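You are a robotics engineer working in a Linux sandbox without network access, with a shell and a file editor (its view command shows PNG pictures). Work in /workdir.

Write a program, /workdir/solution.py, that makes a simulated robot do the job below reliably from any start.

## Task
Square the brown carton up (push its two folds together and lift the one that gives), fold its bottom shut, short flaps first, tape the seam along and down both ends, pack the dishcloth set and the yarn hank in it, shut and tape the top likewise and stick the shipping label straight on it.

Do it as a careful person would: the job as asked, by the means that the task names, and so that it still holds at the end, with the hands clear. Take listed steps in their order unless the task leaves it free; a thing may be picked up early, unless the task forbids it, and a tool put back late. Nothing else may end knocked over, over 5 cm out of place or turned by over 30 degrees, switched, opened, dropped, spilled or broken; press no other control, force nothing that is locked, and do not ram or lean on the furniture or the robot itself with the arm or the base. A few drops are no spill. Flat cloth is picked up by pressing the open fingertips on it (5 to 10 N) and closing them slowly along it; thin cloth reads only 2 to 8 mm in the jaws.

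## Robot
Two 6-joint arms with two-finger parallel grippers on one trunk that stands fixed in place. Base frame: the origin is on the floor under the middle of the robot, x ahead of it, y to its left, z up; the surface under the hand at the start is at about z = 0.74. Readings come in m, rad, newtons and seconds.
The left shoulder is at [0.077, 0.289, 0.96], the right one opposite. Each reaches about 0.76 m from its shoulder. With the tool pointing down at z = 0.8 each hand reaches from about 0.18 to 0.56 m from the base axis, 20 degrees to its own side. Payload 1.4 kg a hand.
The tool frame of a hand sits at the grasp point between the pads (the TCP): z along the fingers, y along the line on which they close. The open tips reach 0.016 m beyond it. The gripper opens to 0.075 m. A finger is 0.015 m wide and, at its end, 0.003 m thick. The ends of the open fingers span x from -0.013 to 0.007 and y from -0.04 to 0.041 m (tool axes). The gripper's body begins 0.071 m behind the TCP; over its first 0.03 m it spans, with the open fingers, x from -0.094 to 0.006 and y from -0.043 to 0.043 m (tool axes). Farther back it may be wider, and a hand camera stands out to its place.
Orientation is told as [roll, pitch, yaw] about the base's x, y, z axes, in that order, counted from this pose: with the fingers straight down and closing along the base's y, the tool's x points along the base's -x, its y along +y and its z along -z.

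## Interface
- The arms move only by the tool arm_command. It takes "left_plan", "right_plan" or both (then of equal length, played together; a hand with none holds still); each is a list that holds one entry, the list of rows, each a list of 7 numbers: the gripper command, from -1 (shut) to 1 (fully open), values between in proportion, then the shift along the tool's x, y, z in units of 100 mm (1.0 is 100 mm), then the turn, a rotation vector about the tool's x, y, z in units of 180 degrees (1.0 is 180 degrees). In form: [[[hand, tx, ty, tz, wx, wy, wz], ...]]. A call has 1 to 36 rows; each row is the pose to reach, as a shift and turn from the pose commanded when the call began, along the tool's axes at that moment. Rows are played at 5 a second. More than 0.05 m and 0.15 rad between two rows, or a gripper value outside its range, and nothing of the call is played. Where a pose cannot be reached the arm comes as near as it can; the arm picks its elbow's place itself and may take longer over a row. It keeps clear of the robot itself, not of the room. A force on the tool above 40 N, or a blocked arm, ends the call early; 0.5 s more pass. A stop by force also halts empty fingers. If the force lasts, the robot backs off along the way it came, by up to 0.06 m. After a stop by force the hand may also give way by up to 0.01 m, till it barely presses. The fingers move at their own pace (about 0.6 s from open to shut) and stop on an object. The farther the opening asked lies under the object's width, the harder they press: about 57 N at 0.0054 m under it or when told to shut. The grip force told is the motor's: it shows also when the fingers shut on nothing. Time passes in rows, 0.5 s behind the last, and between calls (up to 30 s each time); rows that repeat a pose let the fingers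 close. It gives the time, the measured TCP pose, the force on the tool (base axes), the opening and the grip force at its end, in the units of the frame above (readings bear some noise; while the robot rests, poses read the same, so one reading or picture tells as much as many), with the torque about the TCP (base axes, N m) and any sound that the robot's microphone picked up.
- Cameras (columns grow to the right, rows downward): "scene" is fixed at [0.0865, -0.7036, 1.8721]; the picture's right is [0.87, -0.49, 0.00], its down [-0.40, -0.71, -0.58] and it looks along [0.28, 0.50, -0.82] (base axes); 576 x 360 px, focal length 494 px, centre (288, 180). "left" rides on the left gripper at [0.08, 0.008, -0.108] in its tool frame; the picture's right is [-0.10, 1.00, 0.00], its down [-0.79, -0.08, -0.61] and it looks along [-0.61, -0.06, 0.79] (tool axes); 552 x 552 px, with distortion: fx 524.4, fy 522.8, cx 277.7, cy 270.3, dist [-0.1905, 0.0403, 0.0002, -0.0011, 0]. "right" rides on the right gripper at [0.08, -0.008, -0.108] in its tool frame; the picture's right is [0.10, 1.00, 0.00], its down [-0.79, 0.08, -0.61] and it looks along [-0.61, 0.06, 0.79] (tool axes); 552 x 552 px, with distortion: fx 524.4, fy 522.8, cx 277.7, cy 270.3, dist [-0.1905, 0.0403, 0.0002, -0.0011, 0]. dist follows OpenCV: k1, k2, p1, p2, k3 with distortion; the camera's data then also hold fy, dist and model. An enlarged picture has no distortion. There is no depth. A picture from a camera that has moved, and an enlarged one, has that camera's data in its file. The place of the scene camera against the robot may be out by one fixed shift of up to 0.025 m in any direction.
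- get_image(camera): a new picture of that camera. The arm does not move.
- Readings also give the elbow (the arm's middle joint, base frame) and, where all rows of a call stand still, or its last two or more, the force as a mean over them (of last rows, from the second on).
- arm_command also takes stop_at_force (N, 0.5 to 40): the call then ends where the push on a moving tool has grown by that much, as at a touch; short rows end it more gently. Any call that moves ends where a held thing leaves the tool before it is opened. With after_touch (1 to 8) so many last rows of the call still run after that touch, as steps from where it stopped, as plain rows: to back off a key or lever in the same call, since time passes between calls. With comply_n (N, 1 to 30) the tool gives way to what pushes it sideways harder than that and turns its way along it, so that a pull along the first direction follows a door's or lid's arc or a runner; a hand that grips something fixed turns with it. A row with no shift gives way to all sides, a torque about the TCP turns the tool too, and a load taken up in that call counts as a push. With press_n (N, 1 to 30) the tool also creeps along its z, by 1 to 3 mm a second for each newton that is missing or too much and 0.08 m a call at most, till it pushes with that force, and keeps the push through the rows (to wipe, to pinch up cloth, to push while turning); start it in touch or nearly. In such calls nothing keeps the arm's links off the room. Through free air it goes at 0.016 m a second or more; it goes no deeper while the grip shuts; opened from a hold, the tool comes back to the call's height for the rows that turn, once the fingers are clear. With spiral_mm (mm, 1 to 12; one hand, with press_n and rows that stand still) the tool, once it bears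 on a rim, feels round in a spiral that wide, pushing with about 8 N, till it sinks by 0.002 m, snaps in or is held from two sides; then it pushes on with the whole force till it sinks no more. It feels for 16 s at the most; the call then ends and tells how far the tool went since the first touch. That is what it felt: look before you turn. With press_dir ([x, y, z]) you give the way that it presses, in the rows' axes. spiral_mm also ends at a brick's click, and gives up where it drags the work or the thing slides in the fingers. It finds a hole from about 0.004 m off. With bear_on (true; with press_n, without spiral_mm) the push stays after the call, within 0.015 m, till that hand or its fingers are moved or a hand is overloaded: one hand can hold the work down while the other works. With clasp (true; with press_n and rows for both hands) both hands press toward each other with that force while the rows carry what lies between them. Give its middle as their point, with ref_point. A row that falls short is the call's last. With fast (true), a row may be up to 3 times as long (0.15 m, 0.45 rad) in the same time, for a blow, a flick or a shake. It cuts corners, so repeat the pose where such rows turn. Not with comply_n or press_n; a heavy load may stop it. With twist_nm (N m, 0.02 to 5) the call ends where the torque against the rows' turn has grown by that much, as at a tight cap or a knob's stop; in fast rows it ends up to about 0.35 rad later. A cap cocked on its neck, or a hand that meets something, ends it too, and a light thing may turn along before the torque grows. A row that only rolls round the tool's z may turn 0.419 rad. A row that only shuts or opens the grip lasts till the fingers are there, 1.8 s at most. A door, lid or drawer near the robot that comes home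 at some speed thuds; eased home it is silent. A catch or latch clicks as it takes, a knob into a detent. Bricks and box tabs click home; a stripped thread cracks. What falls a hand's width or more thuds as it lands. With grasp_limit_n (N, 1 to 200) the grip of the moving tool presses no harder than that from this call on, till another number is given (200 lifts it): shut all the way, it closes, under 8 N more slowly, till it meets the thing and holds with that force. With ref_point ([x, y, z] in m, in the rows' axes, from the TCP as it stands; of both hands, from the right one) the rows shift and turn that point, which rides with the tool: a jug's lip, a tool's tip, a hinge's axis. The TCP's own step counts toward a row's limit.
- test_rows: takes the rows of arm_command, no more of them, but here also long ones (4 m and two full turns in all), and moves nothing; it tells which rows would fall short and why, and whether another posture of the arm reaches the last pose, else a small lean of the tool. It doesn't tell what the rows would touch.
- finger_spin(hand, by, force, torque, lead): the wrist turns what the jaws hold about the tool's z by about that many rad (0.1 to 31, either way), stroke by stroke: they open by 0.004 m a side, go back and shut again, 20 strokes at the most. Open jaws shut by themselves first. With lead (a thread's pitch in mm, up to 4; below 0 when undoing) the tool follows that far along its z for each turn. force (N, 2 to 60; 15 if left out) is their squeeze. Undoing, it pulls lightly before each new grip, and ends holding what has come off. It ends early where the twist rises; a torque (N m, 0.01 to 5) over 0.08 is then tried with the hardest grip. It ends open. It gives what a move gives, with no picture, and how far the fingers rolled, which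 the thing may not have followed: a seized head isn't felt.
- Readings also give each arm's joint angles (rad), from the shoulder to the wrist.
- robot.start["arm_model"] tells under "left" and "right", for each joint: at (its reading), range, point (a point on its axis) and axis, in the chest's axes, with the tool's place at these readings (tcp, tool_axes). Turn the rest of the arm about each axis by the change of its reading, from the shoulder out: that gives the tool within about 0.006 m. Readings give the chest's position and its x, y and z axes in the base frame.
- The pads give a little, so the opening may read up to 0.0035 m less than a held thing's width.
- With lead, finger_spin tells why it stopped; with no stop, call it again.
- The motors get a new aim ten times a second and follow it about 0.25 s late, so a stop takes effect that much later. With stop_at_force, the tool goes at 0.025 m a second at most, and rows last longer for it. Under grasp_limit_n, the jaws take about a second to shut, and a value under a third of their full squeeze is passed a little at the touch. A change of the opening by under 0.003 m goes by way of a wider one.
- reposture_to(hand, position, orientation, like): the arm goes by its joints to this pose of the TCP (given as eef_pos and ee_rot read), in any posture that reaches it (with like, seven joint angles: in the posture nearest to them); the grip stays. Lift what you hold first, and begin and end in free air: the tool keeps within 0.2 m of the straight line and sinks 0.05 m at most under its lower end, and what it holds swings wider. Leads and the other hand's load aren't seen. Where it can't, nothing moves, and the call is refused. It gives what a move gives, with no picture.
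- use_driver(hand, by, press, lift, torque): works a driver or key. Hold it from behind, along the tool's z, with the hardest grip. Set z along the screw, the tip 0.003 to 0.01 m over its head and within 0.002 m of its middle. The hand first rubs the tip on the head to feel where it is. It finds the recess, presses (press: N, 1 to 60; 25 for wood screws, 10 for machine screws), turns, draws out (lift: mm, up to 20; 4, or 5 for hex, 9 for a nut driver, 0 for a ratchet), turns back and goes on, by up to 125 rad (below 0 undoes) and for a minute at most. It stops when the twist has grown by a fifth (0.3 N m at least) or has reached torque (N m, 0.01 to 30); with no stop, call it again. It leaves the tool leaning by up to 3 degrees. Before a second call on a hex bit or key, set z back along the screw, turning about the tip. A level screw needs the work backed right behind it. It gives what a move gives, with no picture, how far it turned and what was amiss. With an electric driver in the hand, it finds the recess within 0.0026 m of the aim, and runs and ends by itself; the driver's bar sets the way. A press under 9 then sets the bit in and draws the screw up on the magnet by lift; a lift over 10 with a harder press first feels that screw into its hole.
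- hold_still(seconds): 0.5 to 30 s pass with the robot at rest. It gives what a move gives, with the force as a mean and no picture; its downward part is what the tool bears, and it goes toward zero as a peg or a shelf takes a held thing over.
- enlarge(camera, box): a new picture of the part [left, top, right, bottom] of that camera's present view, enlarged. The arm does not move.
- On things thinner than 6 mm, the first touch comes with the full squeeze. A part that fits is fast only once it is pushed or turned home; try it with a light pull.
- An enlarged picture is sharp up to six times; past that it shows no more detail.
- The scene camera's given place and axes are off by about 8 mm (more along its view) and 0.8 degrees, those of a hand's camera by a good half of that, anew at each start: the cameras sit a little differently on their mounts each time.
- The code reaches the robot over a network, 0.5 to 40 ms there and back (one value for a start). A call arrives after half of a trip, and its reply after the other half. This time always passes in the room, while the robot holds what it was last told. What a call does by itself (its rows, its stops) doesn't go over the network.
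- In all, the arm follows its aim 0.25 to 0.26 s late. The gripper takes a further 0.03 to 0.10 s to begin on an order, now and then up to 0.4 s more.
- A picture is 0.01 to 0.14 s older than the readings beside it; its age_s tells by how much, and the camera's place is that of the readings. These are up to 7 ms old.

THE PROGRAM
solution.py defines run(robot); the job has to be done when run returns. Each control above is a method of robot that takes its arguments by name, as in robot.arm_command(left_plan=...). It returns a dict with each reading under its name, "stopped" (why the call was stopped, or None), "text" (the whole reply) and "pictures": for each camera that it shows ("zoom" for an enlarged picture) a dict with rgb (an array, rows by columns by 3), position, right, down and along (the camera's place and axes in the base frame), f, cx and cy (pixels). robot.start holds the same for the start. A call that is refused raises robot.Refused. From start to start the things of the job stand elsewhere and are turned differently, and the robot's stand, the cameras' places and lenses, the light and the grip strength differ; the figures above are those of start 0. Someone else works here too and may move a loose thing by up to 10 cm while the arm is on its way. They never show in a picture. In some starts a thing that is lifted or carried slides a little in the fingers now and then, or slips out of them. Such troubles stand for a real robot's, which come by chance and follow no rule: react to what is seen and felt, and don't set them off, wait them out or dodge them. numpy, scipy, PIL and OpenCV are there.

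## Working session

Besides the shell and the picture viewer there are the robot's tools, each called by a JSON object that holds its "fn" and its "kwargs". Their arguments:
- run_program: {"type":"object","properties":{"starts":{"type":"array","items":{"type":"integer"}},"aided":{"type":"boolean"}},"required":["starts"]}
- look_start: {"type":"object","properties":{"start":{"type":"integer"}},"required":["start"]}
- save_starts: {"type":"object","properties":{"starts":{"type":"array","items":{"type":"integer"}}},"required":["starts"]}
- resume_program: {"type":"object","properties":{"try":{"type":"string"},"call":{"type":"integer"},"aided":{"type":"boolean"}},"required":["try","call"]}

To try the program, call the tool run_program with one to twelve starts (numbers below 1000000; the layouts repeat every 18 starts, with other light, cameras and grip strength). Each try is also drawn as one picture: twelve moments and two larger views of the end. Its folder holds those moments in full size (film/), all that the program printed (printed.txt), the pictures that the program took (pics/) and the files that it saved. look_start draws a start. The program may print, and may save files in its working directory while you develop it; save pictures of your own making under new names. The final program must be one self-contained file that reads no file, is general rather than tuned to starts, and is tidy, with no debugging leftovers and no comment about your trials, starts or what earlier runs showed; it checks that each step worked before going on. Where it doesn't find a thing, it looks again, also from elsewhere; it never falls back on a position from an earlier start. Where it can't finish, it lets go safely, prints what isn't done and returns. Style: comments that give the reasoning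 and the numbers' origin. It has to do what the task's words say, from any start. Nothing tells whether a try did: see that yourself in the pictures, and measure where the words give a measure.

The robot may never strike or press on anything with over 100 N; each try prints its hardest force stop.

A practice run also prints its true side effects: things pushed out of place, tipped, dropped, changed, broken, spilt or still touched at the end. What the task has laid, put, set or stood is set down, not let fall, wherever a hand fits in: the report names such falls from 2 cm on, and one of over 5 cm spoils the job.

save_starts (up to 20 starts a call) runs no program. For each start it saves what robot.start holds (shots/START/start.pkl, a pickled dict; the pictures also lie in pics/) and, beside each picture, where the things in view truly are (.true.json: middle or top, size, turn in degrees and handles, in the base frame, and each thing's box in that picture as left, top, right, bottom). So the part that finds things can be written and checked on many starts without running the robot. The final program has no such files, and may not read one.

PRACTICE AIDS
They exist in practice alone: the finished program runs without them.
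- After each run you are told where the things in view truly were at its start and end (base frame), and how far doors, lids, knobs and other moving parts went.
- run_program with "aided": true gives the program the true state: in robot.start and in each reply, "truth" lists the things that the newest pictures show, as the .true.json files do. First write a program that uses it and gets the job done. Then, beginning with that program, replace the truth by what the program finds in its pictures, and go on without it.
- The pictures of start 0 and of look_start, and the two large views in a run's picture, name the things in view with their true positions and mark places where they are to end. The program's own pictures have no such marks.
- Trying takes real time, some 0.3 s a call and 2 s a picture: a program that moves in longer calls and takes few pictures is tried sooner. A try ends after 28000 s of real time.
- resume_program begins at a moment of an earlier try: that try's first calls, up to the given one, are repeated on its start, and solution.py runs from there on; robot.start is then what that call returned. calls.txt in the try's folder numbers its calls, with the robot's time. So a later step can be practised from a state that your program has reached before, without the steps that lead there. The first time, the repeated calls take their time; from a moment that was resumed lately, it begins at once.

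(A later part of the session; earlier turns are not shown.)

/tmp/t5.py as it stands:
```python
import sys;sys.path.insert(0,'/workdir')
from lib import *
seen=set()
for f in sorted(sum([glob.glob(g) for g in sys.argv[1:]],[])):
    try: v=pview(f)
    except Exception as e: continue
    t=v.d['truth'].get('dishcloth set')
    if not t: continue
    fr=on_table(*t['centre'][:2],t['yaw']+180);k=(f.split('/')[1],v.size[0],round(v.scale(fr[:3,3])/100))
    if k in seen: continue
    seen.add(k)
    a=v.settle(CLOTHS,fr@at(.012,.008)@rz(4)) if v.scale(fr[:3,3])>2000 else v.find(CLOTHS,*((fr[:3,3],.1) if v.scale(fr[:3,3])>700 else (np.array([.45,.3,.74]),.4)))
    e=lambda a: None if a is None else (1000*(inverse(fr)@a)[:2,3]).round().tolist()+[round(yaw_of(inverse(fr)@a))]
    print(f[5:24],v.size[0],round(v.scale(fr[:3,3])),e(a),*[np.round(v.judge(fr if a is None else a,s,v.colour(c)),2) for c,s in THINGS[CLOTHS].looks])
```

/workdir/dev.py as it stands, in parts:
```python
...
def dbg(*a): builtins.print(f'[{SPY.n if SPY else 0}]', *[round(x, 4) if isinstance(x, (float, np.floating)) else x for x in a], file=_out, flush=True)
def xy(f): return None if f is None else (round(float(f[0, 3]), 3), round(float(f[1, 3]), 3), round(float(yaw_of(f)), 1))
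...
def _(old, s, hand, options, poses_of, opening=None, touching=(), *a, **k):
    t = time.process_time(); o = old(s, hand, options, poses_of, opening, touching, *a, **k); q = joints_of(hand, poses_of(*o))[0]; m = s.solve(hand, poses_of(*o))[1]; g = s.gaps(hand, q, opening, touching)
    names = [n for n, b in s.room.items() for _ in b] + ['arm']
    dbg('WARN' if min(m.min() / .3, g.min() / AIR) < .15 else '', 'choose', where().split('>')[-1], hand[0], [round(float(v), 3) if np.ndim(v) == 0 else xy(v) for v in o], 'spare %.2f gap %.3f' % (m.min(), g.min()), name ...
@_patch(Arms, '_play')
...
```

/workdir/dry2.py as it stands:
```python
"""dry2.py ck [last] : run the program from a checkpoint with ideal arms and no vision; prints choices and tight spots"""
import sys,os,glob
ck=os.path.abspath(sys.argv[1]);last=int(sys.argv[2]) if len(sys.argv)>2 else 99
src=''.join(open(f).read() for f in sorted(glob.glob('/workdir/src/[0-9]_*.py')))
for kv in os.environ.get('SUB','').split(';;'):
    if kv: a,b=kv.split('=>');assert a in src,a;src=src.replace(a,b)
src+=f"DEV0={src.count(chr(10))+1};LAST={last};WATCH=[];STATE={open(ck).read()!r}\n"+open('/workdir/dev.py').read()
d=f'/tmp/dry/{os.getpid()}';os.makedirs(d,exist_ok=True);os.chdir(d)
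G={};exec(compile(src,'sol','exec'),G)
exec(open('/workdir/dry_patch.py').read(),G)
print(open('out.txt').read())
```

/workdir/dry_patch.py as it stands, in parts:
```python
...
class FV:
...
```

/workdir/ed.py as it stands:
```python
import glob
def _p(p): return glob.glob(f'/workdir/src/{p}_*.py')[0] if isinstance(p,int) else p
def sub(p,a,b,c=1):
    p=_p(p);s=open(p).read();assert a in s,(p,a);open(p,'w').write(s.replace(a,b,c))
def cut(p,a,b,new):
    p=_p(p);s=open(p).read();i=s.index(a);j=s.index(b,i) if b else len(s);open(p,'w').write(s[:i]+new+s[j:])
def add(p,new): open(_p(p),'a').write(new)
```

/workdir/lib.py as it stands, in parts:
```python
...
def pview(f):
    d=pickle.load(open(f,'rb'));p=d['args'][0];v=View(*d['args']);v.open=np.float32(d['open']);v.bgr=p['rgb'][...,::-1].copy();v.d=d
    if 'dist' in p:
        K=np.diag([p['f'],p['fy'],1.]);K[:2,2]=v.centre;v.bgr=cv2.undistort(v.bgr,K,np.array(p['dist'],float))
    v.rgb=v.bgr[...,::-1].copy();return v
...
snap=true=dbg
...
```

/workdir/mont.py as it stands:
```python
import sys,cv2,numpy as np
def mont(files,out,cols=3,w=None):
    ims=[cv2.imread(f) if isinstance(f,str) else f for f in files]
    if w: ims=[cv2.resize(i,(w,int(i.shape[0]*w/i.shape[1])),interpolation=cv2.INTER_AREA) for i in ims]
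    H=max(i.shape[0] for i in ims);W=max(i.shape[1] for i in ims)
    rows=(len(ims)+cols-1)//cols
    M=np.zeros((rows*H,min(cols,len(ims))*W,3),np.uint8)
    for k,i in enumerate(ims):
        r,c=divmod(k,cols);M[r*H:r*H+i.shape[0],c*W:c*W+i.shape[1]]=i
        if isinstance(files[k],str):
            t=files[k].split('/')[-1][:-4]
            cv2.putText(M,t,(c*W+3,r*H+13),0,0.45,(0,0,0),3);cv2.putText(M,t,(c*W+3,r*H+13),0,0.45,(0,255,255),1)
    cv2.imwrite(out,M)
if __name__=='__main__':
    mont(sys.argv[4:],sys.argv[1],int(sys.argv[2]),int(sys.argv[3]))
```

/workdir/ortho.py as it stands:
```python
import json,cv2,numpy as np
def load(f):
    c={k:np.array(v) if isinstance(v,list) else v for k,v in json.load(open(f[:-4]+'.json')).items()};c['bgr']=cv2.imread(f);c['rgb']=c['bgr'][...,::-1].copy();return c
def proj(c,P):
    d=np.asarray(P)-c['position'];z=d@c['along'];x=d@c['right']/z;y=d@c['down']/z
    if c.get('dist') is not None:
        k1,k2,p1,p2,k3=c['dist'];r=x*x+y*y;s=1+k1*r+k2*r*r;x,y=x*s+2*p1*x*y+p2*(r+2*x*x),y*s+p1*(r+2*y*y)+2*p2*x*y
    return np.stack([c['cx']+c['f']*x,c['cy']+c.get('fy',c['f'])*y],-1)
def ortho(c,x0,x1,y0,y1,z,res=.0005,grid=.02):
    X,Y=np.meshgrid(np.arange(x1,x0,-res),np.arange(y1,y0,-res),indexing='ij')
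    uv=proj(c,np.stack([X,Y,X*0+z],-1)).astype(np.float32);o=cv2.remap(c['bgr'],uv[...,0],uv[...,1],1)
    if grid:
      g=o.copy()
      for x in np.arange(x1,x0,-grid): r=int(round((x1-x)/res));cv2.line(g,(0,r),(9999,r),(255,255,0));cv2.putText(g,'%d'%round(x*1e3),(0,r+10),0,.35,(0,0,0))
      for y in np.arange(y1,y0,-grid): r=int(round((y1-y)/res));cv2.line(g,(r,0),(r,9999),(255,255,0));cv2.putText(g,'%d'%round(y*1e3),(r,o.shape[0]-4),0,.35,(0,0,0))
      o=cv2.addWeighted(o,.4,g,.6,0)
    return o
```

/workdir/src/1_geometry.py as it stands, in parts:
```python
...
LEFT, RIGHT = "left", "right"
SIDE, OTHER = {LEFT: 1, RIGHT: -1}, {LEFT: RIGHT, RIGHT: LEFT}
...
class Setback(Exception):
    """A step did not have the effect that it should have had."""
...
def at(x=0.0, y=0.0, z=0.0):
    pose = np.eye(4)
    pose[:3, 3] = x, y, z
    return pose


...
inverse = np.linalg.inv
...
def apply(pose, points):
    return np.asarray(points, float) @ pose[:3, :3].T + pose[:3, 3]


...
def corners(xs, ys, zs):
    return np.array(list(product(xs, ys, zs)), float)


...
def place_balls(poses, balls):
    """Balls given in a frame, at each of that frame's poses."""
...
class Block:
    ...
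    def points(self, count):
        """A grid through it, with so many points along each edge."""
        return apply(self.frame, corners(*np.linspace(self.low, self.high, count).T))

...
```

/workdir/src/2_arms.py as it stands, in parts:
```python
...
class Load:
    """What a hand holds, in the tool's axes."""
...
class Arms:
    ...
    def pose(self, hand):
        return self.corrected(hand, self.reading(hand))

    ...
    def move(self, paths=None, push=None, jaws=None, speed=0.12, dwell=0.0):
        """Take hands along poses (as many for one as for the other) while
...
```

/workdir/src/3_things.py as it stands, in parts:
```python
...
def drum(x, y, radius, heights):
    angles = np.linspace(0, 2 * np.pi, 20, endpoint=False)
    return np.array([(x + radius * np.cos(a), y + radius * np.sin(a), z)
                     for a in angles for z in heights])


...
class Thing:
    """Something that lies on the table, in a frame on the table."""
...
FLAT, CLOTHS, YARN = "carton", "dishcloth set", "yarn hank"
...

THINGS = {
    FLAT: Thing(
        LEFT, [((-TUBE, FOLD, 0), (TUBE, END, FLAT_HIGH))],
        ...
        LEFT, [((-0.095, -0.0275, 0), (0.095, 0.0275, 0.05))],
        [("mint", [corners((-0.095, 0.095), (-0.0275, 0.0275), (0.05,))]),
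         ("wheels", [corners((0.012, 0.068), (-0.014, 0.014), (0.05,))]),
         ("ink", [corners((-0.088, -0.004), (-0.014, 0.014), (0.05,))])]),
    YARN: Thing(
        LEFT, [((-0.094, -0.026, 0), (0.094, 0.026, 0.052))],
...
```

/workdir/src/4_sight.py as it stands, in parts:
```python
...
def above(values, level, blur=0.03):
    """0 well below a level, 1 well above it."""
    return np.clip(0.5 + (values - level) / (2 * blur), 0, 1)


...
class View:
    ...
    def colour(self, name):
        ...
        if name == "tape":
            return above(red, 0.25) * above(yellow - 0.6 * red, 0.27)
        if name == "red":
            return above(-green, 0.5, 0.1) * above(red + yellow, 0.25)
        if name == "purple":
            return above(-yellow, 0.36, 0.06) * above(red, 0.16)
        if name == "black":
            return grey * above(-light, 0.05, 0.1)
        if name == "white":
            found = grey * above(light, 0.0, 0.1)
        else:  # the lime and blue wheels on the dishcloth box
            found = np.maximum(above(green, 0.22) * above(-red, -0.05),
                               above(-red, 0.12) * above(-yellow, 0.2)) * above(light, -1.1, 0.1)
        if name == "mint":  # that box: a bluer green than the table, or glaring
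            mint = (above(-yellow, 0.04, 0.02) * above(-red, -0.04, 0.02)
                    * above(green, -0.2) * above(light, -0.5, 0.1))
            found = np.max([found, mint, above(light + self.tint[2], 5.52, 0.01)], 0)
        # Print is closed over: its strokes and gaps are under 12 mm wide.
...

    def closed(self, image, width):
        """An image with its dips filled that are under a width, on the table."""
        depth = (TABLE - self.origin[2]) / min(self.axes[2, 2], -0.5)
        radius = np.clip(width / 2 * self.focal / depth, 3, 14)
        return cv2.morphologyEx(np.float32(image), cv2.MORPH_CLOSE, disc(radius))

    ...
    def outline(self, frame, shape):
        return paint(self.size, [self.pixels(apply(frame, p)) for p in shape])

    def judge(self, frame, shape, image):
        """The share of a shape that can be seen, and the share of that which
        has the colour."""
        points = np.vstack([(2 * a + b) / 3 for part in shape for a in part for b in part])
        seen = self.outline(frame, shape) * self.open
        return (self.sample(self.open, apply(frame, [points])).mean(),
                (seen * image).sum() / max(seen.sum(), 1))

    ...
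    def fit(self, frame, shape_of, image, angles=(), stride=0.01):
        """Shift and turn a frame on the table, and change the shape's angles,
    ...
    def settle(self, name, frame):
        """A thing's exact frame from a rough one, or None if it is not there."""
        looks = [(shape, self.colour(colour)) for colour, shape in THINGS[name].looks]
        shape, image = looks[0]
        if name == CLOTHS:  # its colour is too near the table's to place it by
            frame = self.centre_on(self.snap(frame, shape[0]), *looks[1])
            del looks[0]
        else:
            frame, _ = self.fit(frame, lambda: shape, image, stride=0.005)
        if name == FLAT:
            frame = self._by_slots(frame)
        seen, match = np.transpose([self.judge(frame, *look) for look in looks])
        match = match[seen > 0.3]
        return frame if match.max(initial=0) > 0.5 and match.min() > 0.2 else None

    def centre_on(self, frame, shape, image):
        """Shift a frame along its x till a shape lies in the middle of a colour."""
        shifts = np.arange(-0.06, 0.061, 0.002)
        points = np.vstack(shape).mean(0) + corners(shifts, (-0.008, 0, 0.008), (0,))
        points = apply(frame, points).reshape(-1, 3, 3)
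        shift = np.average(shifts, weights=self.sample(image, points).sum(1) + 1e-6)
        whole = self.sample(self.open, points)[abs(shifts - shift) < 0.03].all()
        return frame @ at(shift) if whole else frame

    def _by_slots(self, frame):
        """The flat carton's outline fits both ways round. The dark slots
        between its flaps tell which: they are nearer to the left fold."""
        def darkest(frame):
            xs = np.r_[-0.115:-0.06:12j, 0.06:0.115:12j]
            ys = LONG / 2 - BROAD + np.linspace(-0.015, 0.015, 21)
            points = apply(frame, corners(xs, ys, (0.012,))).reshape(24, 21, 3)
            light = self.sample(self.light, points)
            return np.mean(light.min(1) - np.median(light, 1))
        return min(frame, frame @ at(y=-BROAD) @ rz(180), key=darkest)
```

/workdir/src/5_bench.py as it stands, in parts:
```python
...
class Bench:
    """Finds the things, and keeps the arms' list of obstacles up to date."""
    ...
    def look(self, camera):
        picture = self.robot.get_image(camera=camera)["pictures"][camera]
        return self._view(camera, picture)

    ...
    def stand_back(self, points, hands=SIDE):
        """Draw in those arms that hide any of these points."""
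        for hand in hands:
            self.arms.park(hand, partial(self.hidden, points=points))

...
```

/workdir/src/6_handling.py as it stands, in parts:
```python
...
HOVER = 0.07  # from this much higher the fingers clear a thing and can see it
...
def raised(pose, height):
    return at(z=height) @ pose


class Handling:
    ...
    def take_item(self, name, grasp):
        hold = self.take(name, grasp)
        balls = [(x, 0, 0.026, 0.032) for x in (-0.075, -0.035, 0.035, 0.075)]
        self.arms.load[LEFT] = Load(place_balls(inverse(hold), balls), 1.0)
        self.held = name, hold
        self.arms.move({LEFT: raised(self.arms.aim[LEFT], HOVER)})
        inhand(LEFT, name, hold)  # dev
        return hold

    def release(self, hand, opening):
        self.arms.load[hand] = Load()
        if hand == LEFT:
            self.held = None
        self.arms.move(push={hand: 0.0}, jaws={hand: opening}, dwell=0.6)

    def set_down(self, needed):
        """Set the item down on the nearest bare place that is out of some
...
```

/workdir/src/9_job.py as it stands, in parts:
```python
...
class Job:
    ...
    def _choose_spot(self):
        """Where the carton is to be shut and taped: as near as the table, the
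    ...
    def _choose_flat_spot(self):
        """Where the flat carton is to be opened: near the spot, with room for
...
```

View /workdir/v/a.png

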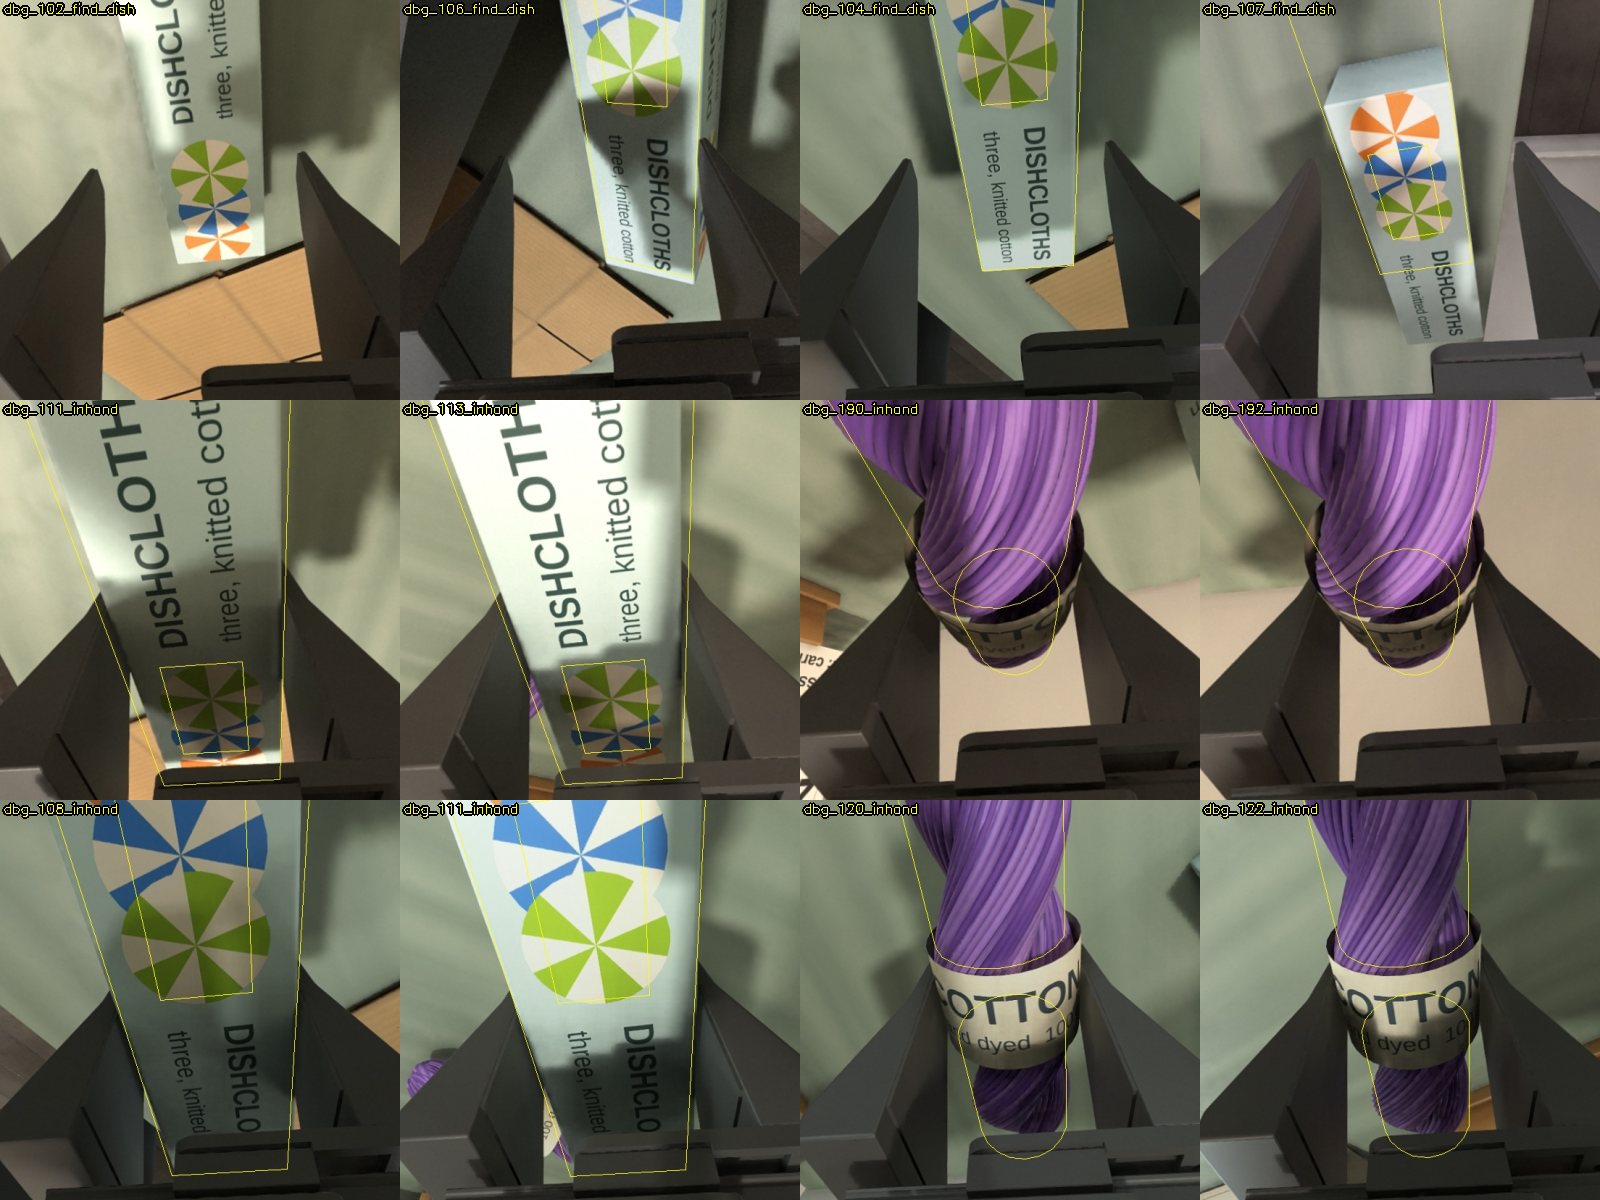

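```bash
cd /workdir && cat > /tmp/e.py <<'EOF'
from ed import *
cut(3,'''        [("mint", [corners((-0.095, 0.095)''','''    YARN: Thing(''','''        [("lime", [drum(0.03, 0, 0.018, (0.05,))]),
         ("blue", [corners((0.052, 0.066), (-0.016, 0.016), (0.05,))]),
         ("ink", [corners((-0.088, -0.004), (-0.014, 0.014), (0.05,))]),
         ("mint", [CLOTHS_TOP])]),
''')
sub(3,'''
THINGS = {''','''CLOTHS_TOP = corners((-0.095, 0.095), (-0.0275, 0.0275), (0.05,))

THINGS = {''')
cut(4,'''        if name == "white":
            found''','''    def closed(''','''        # The dishcloth box is a bluer green than the table, or glaring, and
        # has a lime and a blue wheel printed on it.
        lime = above(green, 0.22) * above(-red, -0.05) * above(yellow, 0.1) * above(light, -1.3, 0.1)
        blue = above(-red, 0.12) * above(-yellow, 0.2) * above(light, -1.3, 0.1)
        mint = (above(-yellow, 0.04, 0.02) * above(-red, -0.04, 0.02)
                * above(green, -0.2) * above(light, -0.5, 0.1))
        glare = above(light + self.tint[2], 5.52, 0.01)
        printed = {"white": grey * above(light, 0.0, 0.1), "lime": lime, "blue": blue,
                   "mint": np.max([lime, blue, mint, glare], 0)}
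        # Print is closed over: its strokes and gaps are under 12 mm wide.
        return self.closed(printed[name], 0.012)

''')
cut(4,'''        if name == CLOTHS:  # its colour''','''    def _by_slots''','''        if name == CLOTHS:  # its colour is too near the table's to place it by
            frame = self.centre_on(self.snap(self.centre_on(frame, name), CLOTHS_TOP), name)
        else:
            frame, _ = self.fit(frame, lambda: shape, image, stride=0.005)
        if name == FLAT:
            frame = self._by_slots(frame)
        seen, match = np.transpose([self.judge(frame, *look) for look in looks])
        match = match[seen > 0.3]
        return frame if len(match) and match.mean() > 0.42 and match.min() > 0.12 else None

    def centre_on(self, frame, name):
        """Shift an item along its length till its first look fits best."""
        colour, shape = THINGS[name].looks[0]
        worth = (self.colour(colour) - 0.3) * self.open
        return max((frame @ at(x) for x in sorted(np.arange(-0.04, 0.041, 0.002), key=abs)),
                   key=lambda shifted: (worth * self.outline(shifted, shape)).sum())

''')
EOF
PYTHONPATH=. python3 /tmp/e.py && python3 build.py && python3 /tmp/t5.py 'runs/0[56]*/dbg_*find_dish.pkl' | grep -v 'start6/dbg_3'
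cat > /tmp/t9.py <<'EOF'
import sys;sys.path.insert(0,'/workdir')
from lib import *
for f in sorted(sum([glob.glob(g) for g in sys.argv[1:]],[])):
    v=pview(f);name=v.d['extra'][0]
    if name not in (CLOTHS,YARN): continue
    F=v.d['frames'][0];t=v.d['truth'][name];G=v.centre_on(F,name)
    print(f[5:24],name[:4],'true',(1000*apply(inverse(F),t['centre'])).round(),'seen',round(1000*(inverse(F)@G)[0,3]),*[np.round(v.judge(G,s,v.colour(c)),2) for c,s in THINGS[name].looks])
EOF
python3 /tmp/t9.py 'runs/062*/dbg_*inhand.pkl'
```

```text
UNKNOWN lastindex _play 479
050_start0/dbg_088_ 360 473 [-4.0, 2.0, 0] [1.   0.76] [1.   0.27] [1.   0.38] [1.   0.88]
050_start0/dbg_089_ 360 1023 [-5.0, 3.0, 0] [1.   0.86] [1.   0.77] [1.   0.51] [1.   0.92]
050_start0/dbg_101_ 552 2550 [-5.0, -4.0, -1] [1.   0.72] [1.  0.8] [0.5  0.47] [0.75 0.88]
050_start13/dbg_092 360 431 None [1.  0.6] [1. 0.] [1.   0.36] [1.   0.83]
050_start13/dbg_093 360 1024 [-4.0, 2.0, -1] [1.   0.83] [1.   0.58] [1.   0.28] [1.   0.88]
050_start13/dbg_105 552 2514 [-4.0, 1.0, 0] [1.   0.74] [1.   0.73] [0.5  0.44] [0.75 0.86]
059_start0/dbg_309_ 552 2586 [-2.0, 6.0, -1] [1.   0.76] [1.   0.85] [0.5  0.47] [0.75 0.31]
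059_start0/dbg_311_ 360 453 [-5.0, 4.0, -1] [1.  0.7] [1.   0.32] [1.   0.48] [1.   0.87]
059_start0/dbg_312_ 360 1030 [-4.0, 3.0, 0] [1.   0.85] [1.   0.81] [1.  0.5] [1.   0.97]
060_start0/dbg_309_ 552 2578 [-2.0, 6.0, -1] [1.   0.73] [1.   0.82] [0.5  0.46] [0.75 0.33]
062_start1/dbg_089_ 360 430 [-3.0, -8.0, 0] [1.   0.75] [1.   0.27] [1.   0.48] [1.   0.89]
062_start1/dbg_090_ 360 1011 [-3.0, -9.0, -1] [1.   0.76] [1.   0.73] [1.   0.42] [1.  0.9]
062_start1/dbg_102_ 552 2454 [-8.0, 3.0, 0] [1.   0.75] [1.   0.78] [0.5  0.45] [0.75 0.58]
062_start2/dbg_092_ 360 452 [-3.0, 5.0, 1] [0.84 0.7 ] [0.27 0.  ] [1.   0.42] [0.69 0.91]
062_start2/dbg_093_ 360 1047 [-5.0, 2.0, -1] [0.78 0.87] [0.12 0.1 ] [1.   0.79] [0.69 0.96]
062_start2/dbg_103_ 552 2022 None [1.   0.12] [1.   0.01] [1.   0.32] [1.   0.29]
062_start2/dbg_105_ 360 437 None [0. 0.] [0. 0.] [0.88 0.25] [0.5  0.75]
062_start2/dbg_108_ 552 1559 None [1. 0.] [1. 0.] [1.   0.22] [1.  0.1]
062_start2/dbg_111_ 552 1409 [13.0, -6.0, -1] [1.   0.84] [1.   0.85] [1.   0.39] [1.   0.93]
062_start2/dbg_113_ 552 2658 [11.0, -5.0, 0] [1.   0.73] [1.  0.8] [0.5  0.41] [0.75 0.86]
062_start3/dbg_094_ 360 462 [5.0, 4.0, 1] [1.   0.68] [1.   0.23] [1.  0.3] [1.   0.85]
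062_start3/dbg_095_ 360 1029 [7.0, 4.0, 0] [1.   0.77] [1.   0.66] [1.   0.36] [1.   0.86]
062_start3/dbg_106_ 552 2490 [4.0, 6.0, 0] [1.   0.61] [0.25 0.66] [1.   0.52] [0.75 0.66]
062_start4/dbg_094_ 360 461 [-5.0, -2.0, -1] [1.   0.79] [1.   0.38] [1.   0.31] [1.   0.88]
062_start4/dbg_095_ 360 1027 [-6.0, -1.0, 0] [1.   0.81] [1.   0.78] [1.   0.42] [1.   0.89]
062_start5/dbg_089_ 360 423 None [0. 0.] [0. 0.] [0. 0.] [0. 0.]
062_start5/dbg_091_ 552 1584 None [0. 0.] [0. 0.] [0.25 0.5 ] [0.25 0.66]
062_start5/dbg_093_ 552 1285 [-9.0, 3.0, -1] [1.   0.86] [1.   0.33] [1.   0.38] [1.   0.72]
062_start6/dbg_091_ 360 469 [-6.0, 3.0, 0] [1.   0.74] [1.  0.2] [1.  0.4] [1.  0.9]
062_start6/dbg_092_ 360 1017 [-5.0, 2.0, 0] [1.   0.86] [1.   0.77] [1.   0.55] [1.   0.92]
062_start6/dbg_104_ 552 2514 [1.0, -4.0, 0] [1.   0.63] [0.06 0.  ] [1.   0.51] [0.75 0.83]
062_start7/dbg_092_ 360 465 [53.0, 4.0, 164] [0.64 0.33] [0.19 0.  ] [0.94 0.34] [0.56 0.62]
062_start7/dbg_093_ 360 980 [55.0, 5.0, 164] [0.63 0.38] [0.2 0. ] [1.   0.33] [0.56 0.69]
062_start7/dbg_103_ 552 2173 [-16.0, 6.0, -1] [1.   0.78] [1.   0.69] [1.  0.5] [1.   0.89]
062_start7/dbg_107_ 552 2136 [-16.0, 8.0, -2] [1.  0.8] [1.   0.73] [1.   0.47] [1.   0.81]
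062_start8/dbg_091_ 360 485 None [1. 0.] [1. 0.] [1. 0.] [1.   0.04]
062_start8/dbg_092_ 360 1025 [81.0, -51.0, 0] [1.  0.7] [1.   0.57] [1.   0.49] [1.   0.79]
062_start8/dbg_104_ 552 2818 None [1. 0.] [1. 0.] [0.25 0.  ] [0.5  0.06]
062_start1/dbg_111_ dish true [10. -4. 27.] seen 0 [1.   0.67] [1.   0.67] [0.75 0.31] [0.75 0.24]
062_start1/dbg_113_ dish true [ 7.  2. 27.] seen 2 [1.  0.7] [1.   0.54] [0.75 0.31] [0.75 0.79]
062_start2/dbg_117_ dish true [-13.   5.  25.] seen 2 [1.   0.62] [1.   0.16] [0.75 0.23] [0.75 0.68]
062_start2/dbg_119_ dish true [-4. 19. 24.] seen 2 [1.   0.63] [1.   0.26] [0.75 0.27] [0.75 0.71]
062_start2/dbg_128_ yarn true [-6. 13. 27.] seen 4 [0.83 0.7 ]
062_start2/dbg_130_ yarn true [ -1. -20.  29.] seen 2 [0.82 0.71]
062_start4/dbg_190_ yarn true [-10.   1.  28.] seen -2 [0.86 0.87]
062_start4/dbg_192_ yarn true [-12.   2.  27.] seen 2 [0.88 0.87]
062_start6/dbg_108_ dish true [ 2.  4. 27.] seen 2 [1.   0.58] [0.8  0.56] [1.  0.5] [0.75 0.32]
062_start6/dbg_111_ dish true [ 4. -3. 26.] seen 4 [1.   0.57] [0.75 0.56] [1.   0.42] [0.75 0.58]
062_start6/dbg_120_ yarn true [ 3.  3. 27.] seen 4 [0.85 0.71]
062_start6/dbg_122_ yarn true [-2. -0. 28.] seen 4 [0.85 0.72]
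062_start6/dbg_326_ dish true [ 2. -3. 29.] seen 2 [1.   0.57] [0.81 0.54] [1.   0.42] [0.75 0.64]
062_start6/dbg_330_ dish true [ 2.  5. 32.] seen 0 [1.   0.53] [0.82 0.5 ] [1.   0.35] [0.75 0.29]
062_start7/dbg_111_ dish true [64.  5. 29.] seen 24 [1.   0.63] [1. 0.] [0.94 0.02] [0.56 0.51]
062_start7/dbg_113_ dish true [ 67. -10.  29.] seen 24 [1.   0.63] [1. 0.] [1.   0.02] [0.5  0.37]
062_start7/dbg_122_ yarn true [-15.  -3.  30.] seen 10 [0.88 0.76]
062_start7/dbg_124_ yarn true [-12. -11.  29.] seen 12 [0.89 0.77]
```

```bash
cd /workdir && cat > /tmp/e.py <<'EOF'
from ed import *
sub(4,'''        return frame if len(match) and match.mean() > 0.42 and match.min() > 0.12 else None
''','''        # One look has to be plain, and together they must not be poor.
        there = match.max(initial=0) > 0.5 and np.prod((match + 0.1) / 0.4) > 1
        return frame if there else None
''')
sub(6,'''        self.arms.load[LEFT] = Load(place_balls(inverse(hold), balls), 1.0)
        self.held = name, hold
        self.arms.move({LEFT: raised(self.arms.aim[LEFT], HOVER)})
        inhand(LEFT, name, hold)  # dev
        return hold
''','''        self.arms.load[LEFT] = Load(place_balls(inverse(hold), balls), 1.0)
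        self.held = name, hold
        self.arms.move({LEFT: raised(self.arms.aim[LEFT], HOVER)})
        inhand(LEFT, name, hold)  # dev
        return hold

    def off_centre(self):
        """How far along the tool's x the held item's middle lies from its aim."""
        name, hold = self.held
        frame = self.arms.pose(LEFT) @ inverse(hold)
        seen = self.bench.look(LEFT).centre_on(frame, name)
        return (inverse(frame) @ seen)[0, 3] * hold[0, 0]
''')
sub(6,'''        inhand(LEFT, name, hold)  # dev
        arms.move({LEFT: way}, speed=0.06)
''','''        inhand(LEFT, name, hold)  # dev
        off = self.off_centre()
        dbg('off', off)  # dev
        if abs(off) > 0.018:  # the hand would then not fit in beside the end wall
            raise Setback(f"the {name} has slid in the fingers")
        way = way @ at(-off)
        arms.move({LEFT: way}, speed=0.06)
''')
EOF
PYTHONPATH=. python3 /tmp/e.py && python3 build.py
cat > dry_extra.py <<'EOF'
FV.centre_on=lambda s,f,n:f
FV.judge=lambda s,*a:(1,0)
FV.colour=lambda s,*a:0
inhand=lambda *a:None
Bench.carton_view=lambda s,hands=SIDE:s.stand_back(s.arms.room[FLAT][0].points(4),hands)
_steps=Job.steps
def _st(s):
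    if not hasattr(s.arms,'idle'): s.arms.idle=set()
    if getattr(s,'flat_spot',None) is None: s._choose_spot();s._choose_flat_spot();dbg('spots',xy(s.spot),xy(s.open_spot),xy(s.flat_spot))
    return _steps(s)
Job.steps=_st
EOF
(time python3 dry2.py runs/062_start1/ck1 | grep -E 'WARN|TIGHT|FAILED|DONE|spots|Error|File' | cut -c1-170) 2>&1
```

```text
UNKNOWN lastindex _play 479
[100] spots (0.42, -0.02, -2.7) (0.4, 0.05, 3.5) (0.415, 0.055, 0.0)
[100] == FAILED TypeError('list indices must be integers or slices, not tuple') T wall 00 Traceback (most recent call last):
  File "sol", line 2306, in run
  File "sol", line 2010, in attempt
  File "sol", line 2086, in lay_ready
  File "sol", line 2082, in make_room
  File "sol", line 1400, in take_item
  File "sol", line 1385, in take
  File "sol", line 1370, in line_up
  File "sol", line 1357, in _best_way
  File "sol", line 2241, in <lambda>
  File "sol", line 2269, in _
  File "sol", line 2222, in xy
TypeError: list indices must be integers or slices, not tuple

real	0m0.771s
user	0m0.916s
sys	0m0.056s
```

```bash
cd /workdir && sed -i 's/if np.ndim(v) == 0 else xy(v) for v in o\]/if np.ndim(v) == 0 else xy(np.reshape(v, (-1, 4, 4))[-1]) for v in o]/' dev.py && for s in 1 3 5 6; do (python3 dry2.py runs/062_start$s/ck1 | grep -E 'WARN|TIGHT|FAILED|DONE|spots|Error|File|SETBACK' | cut -c1-170 > /tmp/d$s.txt) & if [ $s = 3 ]; then wait; fi; done; wait; tail -n 30 /tmp/d[1356].txt
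```

```text
==> /tmp/d1.txt <==
[450] TIGHT 2 square_up:2101>push_folds_together:1630 left spare 0.63  gap -0.021 dishcloth set
[450] TIGHT 2 square_up:2103>fold_over:1647 left spare 0.41  gap -0.021 dishcloth set
[450] TIGHT 2 square_up:2103>fold_over:1650 left spare 0.52  gap -0.021 dishcloth set
[450] TIGHT 2 square_up:2103>fold_over:1655 left spare 0.06  gap -0.021 dishcloth set
[450] TIGHT 3 carry:1695>travel:560 left spare 0.20  gap 0.004 dishcloth set
[450] TIGHT 3 tumble:2110>carry:1705 left spare 0.43  gap -0.008 dishcloth set
[450] TIGHT 3 tumble:2110>carry:1706 left spare 0.45  gap -0.012 dishcloth set
[450] TIGHT 3 tumble:2110>carry:1712 left spare 0.07  gap -0.002 dishcloth set
[450] TIGHT 5 fold_long_flaps:2134>fold_long_flaps:1784 left spare 0.03 [ 0.57 -0.01  1.72  1.07  1.39  1.98] gap 0.053 robot
[450] TIGHT 5 fold_long_flaps:2134>fold_long_flaps:1785 left spare 0.03 [ 0.57 -0.01  1.76  1.03  1.39  1.98] gap 0.055 robot
[450] TIGHT 5 fold_long_flaps:2134>fold_long_flaps:1790 left spare 0.04 [0.55 0.02 1.85 0.92 1.38 1.97] gap 0.046 robot
[450] TIGHT 7 lay:1907>roll:1892 right spare 0.89  gap 0.003 arm
[450] TIGHT 7 lay:1908>roll:1892 right spare 0.77  gap -0.003 robot
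[450] TIGHT 7 lay:1910>roll:1892 right spare 0.77  gap -0.003 robot
[450] TIGHT 7 lay:1912>roll:1892 right spare 0.80  gap 0.001 robot
[450] TIGHT 7 lay:1913>roll:1892 right spare 0.76  gap -0.008 robot
[450] TIGHT 7 put_gun_back:1853>travel:560 right spare 0.10  gap 0.003 robot
[450] TIGHT 10 tumble:2110>carry:1714 left spare 0.15  gap 0.003 dishcloth set
[450] TIGHT 10 tumble:2110>carry:1715 left spare 0.11  gap 0.003 dishcloth set
[450] TIGHT 14 fold_long_flaps:2134>fold_long_flaps:1784 left spare 0.03 [0.57 0.01 2.   0.77 1.39 1.98] gap 0.052 robot
[450] TIGHT 14 fold_long_flaps:2134>fold_long_flaps:1785 left spare 0.03 [0.57 0.01 2.04 0.73 1.39 1.98] gap 0.055 robot
[450] TIGHT 14 fold_long_flaps:2134>fold_long_flaps:1790 left spare 0.04 [0.55 0.08 2.09 0.62 1.38 1.97] gap 0.044 robot
[450] TIGHT 16 lay:1907>roll:1892 right spare 0.69  gap 0.003 arm
[450] TIGHT 16 lay:1908>roll:1892 right spare 0.69  gap -0.003 robot
[450] TIGHT 16 lay:1910>roll:1892 right spare 0.53  gap -0.003 robot
[450] TIGHT 16 lay:1912>roll:1892 right spare 0.56  gap 0.001 robot
[450] TIGHT 16 lay:1913>roll:1892 right spare 0.65  gap -0.008 robot
[450] TIGHT 16 put_gun_back:1853>travel:560 right spare 0.10  gap 0.000 robot
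[450] TIGHT 18 label:2155>stick:1948 right spare 0.48  gap -0.001 label
[450] TIGHT 18 stick:1951>travel:560 right spare 0.30  gap 0.004 label

==> /tmp/d3.txt <==
[108] WARN route attempt:2010>lay_ready:2086>make_room:2083>set_down:1448>travel:559 left robot -0.0001 ends -0.0043 18 0.7517
[173] WARN choose easiest:1764 l [-12.0] spare 0.10 gap 0.000 carton 0.0s
[229] WARN route attempt:2010>tape:2143>put_gun_back:1853>travel:559 right robot -0.0048 ends -0.0168 36 1.0196
[300] WARN choose easiest:1764 r [69.0] spare 0.02 gap 0.032 robot 0.0s
[300] WARN choose easiest:1764 l [-12.0] spare 0.10 gap 0.000 carton 0.0s
[322] WARN route attempt:2010>turn:2125>bring:2120>carry:1695>travel:559 left carton -0.0007 ends -0.0007 36 0.9882
[357] WARN route attempt:2010>tape:2143>put_gun_back:1853>travel:559 right robot -0.0046 ends -0.0168 34 0.9695
[374] WARN choose stick:1941 r [-90.0] spare 0.52 gap 0.000 tape gun 0.0s
[374] WARN choose _best_way:1357 r [0.0, (-0.056, 0.0, 90.0)] spare 0.54 gap 0.000 tape gun 0.0s
[378] WARN route attempt:2010>label:2155>stick:1951>travel:559 right label -0.0058 ends -0.0085 21 0.8448
[392] == DONE t 747.0 T wall 00
[392] TIGHT 1 take_item:1400>take:1387 left spare 0.47  gap 0.004 robot
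[392] TIGHT 1 make_room:2082>take_item:1404 left spare 0.50  gap -0.004 robot
[392] TIGHT 1 set_down:1448>travel:560 left spare 0.40  gap -0.000 robot
[392] TIGHT 2 square_up:2103>fold_over:1655 left spare 0.60  gap 0.003 yarn hank
[392] TIGHT 3 carry:1695>travel:560 left spare 0.12  gap 0.006 yarn hank
[392] TIGHT 7 lay:1907>roll:1892 right spare 0.79  gap 0.003 arm
[392] TIGHT 7 lay:1908>roll:1892 right spare 0.68  gap -0.009 robot
[392] TIGHT 7 lay:1910>roll:1892 right spare 0.68  gap -0.009 robot
[392] TIGHT 7 lay:1912>roll:1892 right spare 0.70  gap -0.005 robot
[392] TIGHT 7 lay:1913>roll:1892 right spare 0.67  gap -0.017 robot
[392] TIGHT 7 put_gun_back:1853>travel:560 right spare 0.14  gap -0.005 robot
[392] TIGHT 16 lay:1907>roll:1892 right spare 0.67  gap 0.003 arm
[392] TIGHT 16 lay:1908>roll:1892 right spare 0.65  gap -0.009 robot
[392] TIGHT 16 lay:1910>roll:1892 right spare 0.50  gap -0.009 robot
[392] TIGHT 16 lay:1912>roll:1892 right spare 0.52  gap -0.005 robot
[392] TIGHT 16 lay:1913>roll:1892 right spare 0.64  gap -0.017 robot
[392] TIGHT 16 put_gun_back:1853>travel:560 right spare 0.14  gap -0.005 robot
[392] TIGHT 18 label:2155>stick:1948 right spare 0.55  gap -0.001 label
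[392] TIGHT 18 stick:1951>travel:560 right spare 0.50  gap -0.006 label

==> /tmp/d5.txt <==
[390] WARN route attempt:2010>label:2155>stick:1951>travel:559 right label -0.0057 ends -0.0085 25 0.8106
[405] == DONE t 824.4 T wall 00
[405] TIGHT 2 square_up:2101>push_folds_together:1602 left spare 0.67  gap -0.021 yarn hank
[405] TIGHT 2 push_folds_together:1617>squeeze:1611 left spare 0.67  gap -0.021 yarn hank
[405] TIGHT 2 push_folds_together:1620>squeeze:1611 left spare 0.67  gap -0.021 yarn hank
[405] TIGHT 2 push_folds_together:1623>squeeze:1611 left spare 0.67  gap -0.021 yarn hank
[405] TIGHT 2 push_folds_together:1624>squeeze:1611 left spare 0.67  gap -0.021 yarn hank
[405] TIGHT 2 push_folds_together:1627>squeeze:1611 left spare 0.67  gap -0.021 yarn hank
[405] TIGHT 2 push_folds_together:1628>squeeze:1611 left spare 0.67  gap -0.021 yarn hank
[405] TIGHT 2 square_up:2101>push_folds_together:1629 left spare 0.67  gap -0.021 yarn hank
[405] TIGHT 2 square_up:2101>push_folds_together:1630 left spare 0.66  gap -0.019 yarn hank
[405] TIGHT 2 square_up:2103>fold_over:1647 left spare 0.39  gap -0.026 yarn hank
[405] TIGHT 2 square_up:2103>fold_over:1650 left spare 0.50  gap -0.026 yarn hank
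[405] TIGHT 2 square_up:2103>fold_over:1655 left spare -0.07 [-0.57  1.08  1.11  1.43  0.87 -0.78] gap -0.026 yarn hank
[405] TIGHT 3 tumble:2110>carry:1706 left spare 0.32  gap 0.003 yarn hank
[405] TIGHT 3 tumble:2110>carry:1712 left spare 0.16  gap 0.004 yarn hank
[405] TIGHT 7 lay:1907>roll:1892 right spare 0.92  gap 0.003 arm
[405] TIGHT 7 lay:1908>roll:1892 right spare 0.80  gap -0.003 robot
[405] TIGHT 7 lay:1910>roll:1892 right spare 0.80  gap -0.003 robot
[405] TIGHT 7 lay:1912>roll:1892 right spare 0.83  gap 0.001 robot
[405] TIGHT 7 lay:1913>roll:1892 right spare 0.79  gap -0.008 robot
[405] TIGHT 7 put_gun_back:1853>travel:560 right spare 0.35  gap 0.001 robot
[405] TIGHT 16 lay:1907>roll:1892 right spare 0.72  gap 0.003 arm
[405] TIGHT 16 lay:1908>roll:1892 right spare 0.68  gap -0.003 robot
[405] TIGHT 16 lay:1910>roll:1892 right spare 0.53  gap -0.003 robot
[405] TIGHT 16 lay:1912>roll:1892 right spare 0.55  gap 0.001 robot
[405] TIGHT 16 lay:1913>roll:1892 right spare 0.68  gap -0.008 robot
[405] TIGHT 16 put_gun_back:1853>travel:560 right spare 0.47  gap 0.002 robot
[405] TIGHT 18 label:2155>stick:1948 right spare 0.40  gap -0.001 label
[405] TIGHT 18 stick:1951>travel:560 right spare 0.45  gap -0.006 label

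==> /tmp/d6.txt <==
[102] spots (0.42, -0.02, -2.7) (0.4, 0.05, 3.5) (0.415, 0.055, 0.0)
[175] WARN choose easiest:1764 l [-12.0] spare 0.07 gap 0.000 carton 0.0s
[304] WARN choose easiest:1764 l [-12.0] spare 0.07 gap 0.000 carton 0.0s
[381] WARN choose stick:1941 r [-90.0] spare 0.22 gap 0.000 tape gun 0.0s
[381] WARN choose _best_way:1357 r [0.0, (-0.056, 0.0, 90.0)] spare 0.22 gap 0.000 tape gun 0.0s
[400] == DONE t 824.8 T wall 00
[400] TIGHT 5 fold_long_flaps:2134>fold_long_flaps:1784 left spare 0.05 [ 0.57 -0.01  1.72  1.07  1.39  1.98] gap 0.053 robot
[400] TIGHT 5 fold_long_flaps:2134>fold_long_flaps:1785 left spare 0.05 [ 0.57 -0.01  1.8   0.99  1.39  1.98] gap 0.055 robot
[400] TIGHT 7 lay:1907>roll:1892 right spare 0.89  gap 0.003 arm
[400] TIGHT 7 lay:1908>roll:1892 right spare 0.78  gap -0.003 robot
[400] TIGHT 7 lay:1910>roll:1892 right spare 0.78  gap -0.003 robot
[400] TIGHT 7 lay:1912>roll:1892 right spare 0.80  gap 0.001 robot
[400] TIGHT 7 lay:1913>roll:1892 right spare 0.77  gap -0.008 robot
[400] TIGHT 7 put_gun_back:1853>travel:560 right spare 0.41  gap 0.005 robot
[400] TIGHT 14 fold_long_flaps:2134>fold_long_flaps:1784 left spare 0.05 [0.57 0.01 2.   0.77 1.39 1.98] gap 0.052 robot
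[400] TIGHT 14 fold_long_flaps:2134>fold_long_flaps:1785 left spare 0.05 [0.57 0.02 2.07 0.69 1.39 1.98] gap 0.055 robot
[400] TIGHT 16 lay:1907>roll:1892 right spare 0.69  gap 0.003 arm
[400] TIGHT 16 lay:1908>roll:1892 right spare 0.67  gap -0.003 robot
[400] TIGHT 16 lay:1910>roll:1892 right spare 0.52  gap -0.003 robot
[400] TIGHT 16 lay:1912>roll:1892 right spare 0.54  gap 0.001 robot
[400] TIGHT 16 lay:1913>roll:1892 right spare 0.65  gap -0.008 robot
[400] TIGHT 16 put_gun_back:1853>travel:560 right spare 0.41  gap 0.001 robot
[400] TIGHT 18 label:2155>stick:1948 right spare 0.26  gap -0.001 label
[400] TIGHT 18 stick:1951>travel:560 right spare 0.33  gap 0.000 label
```

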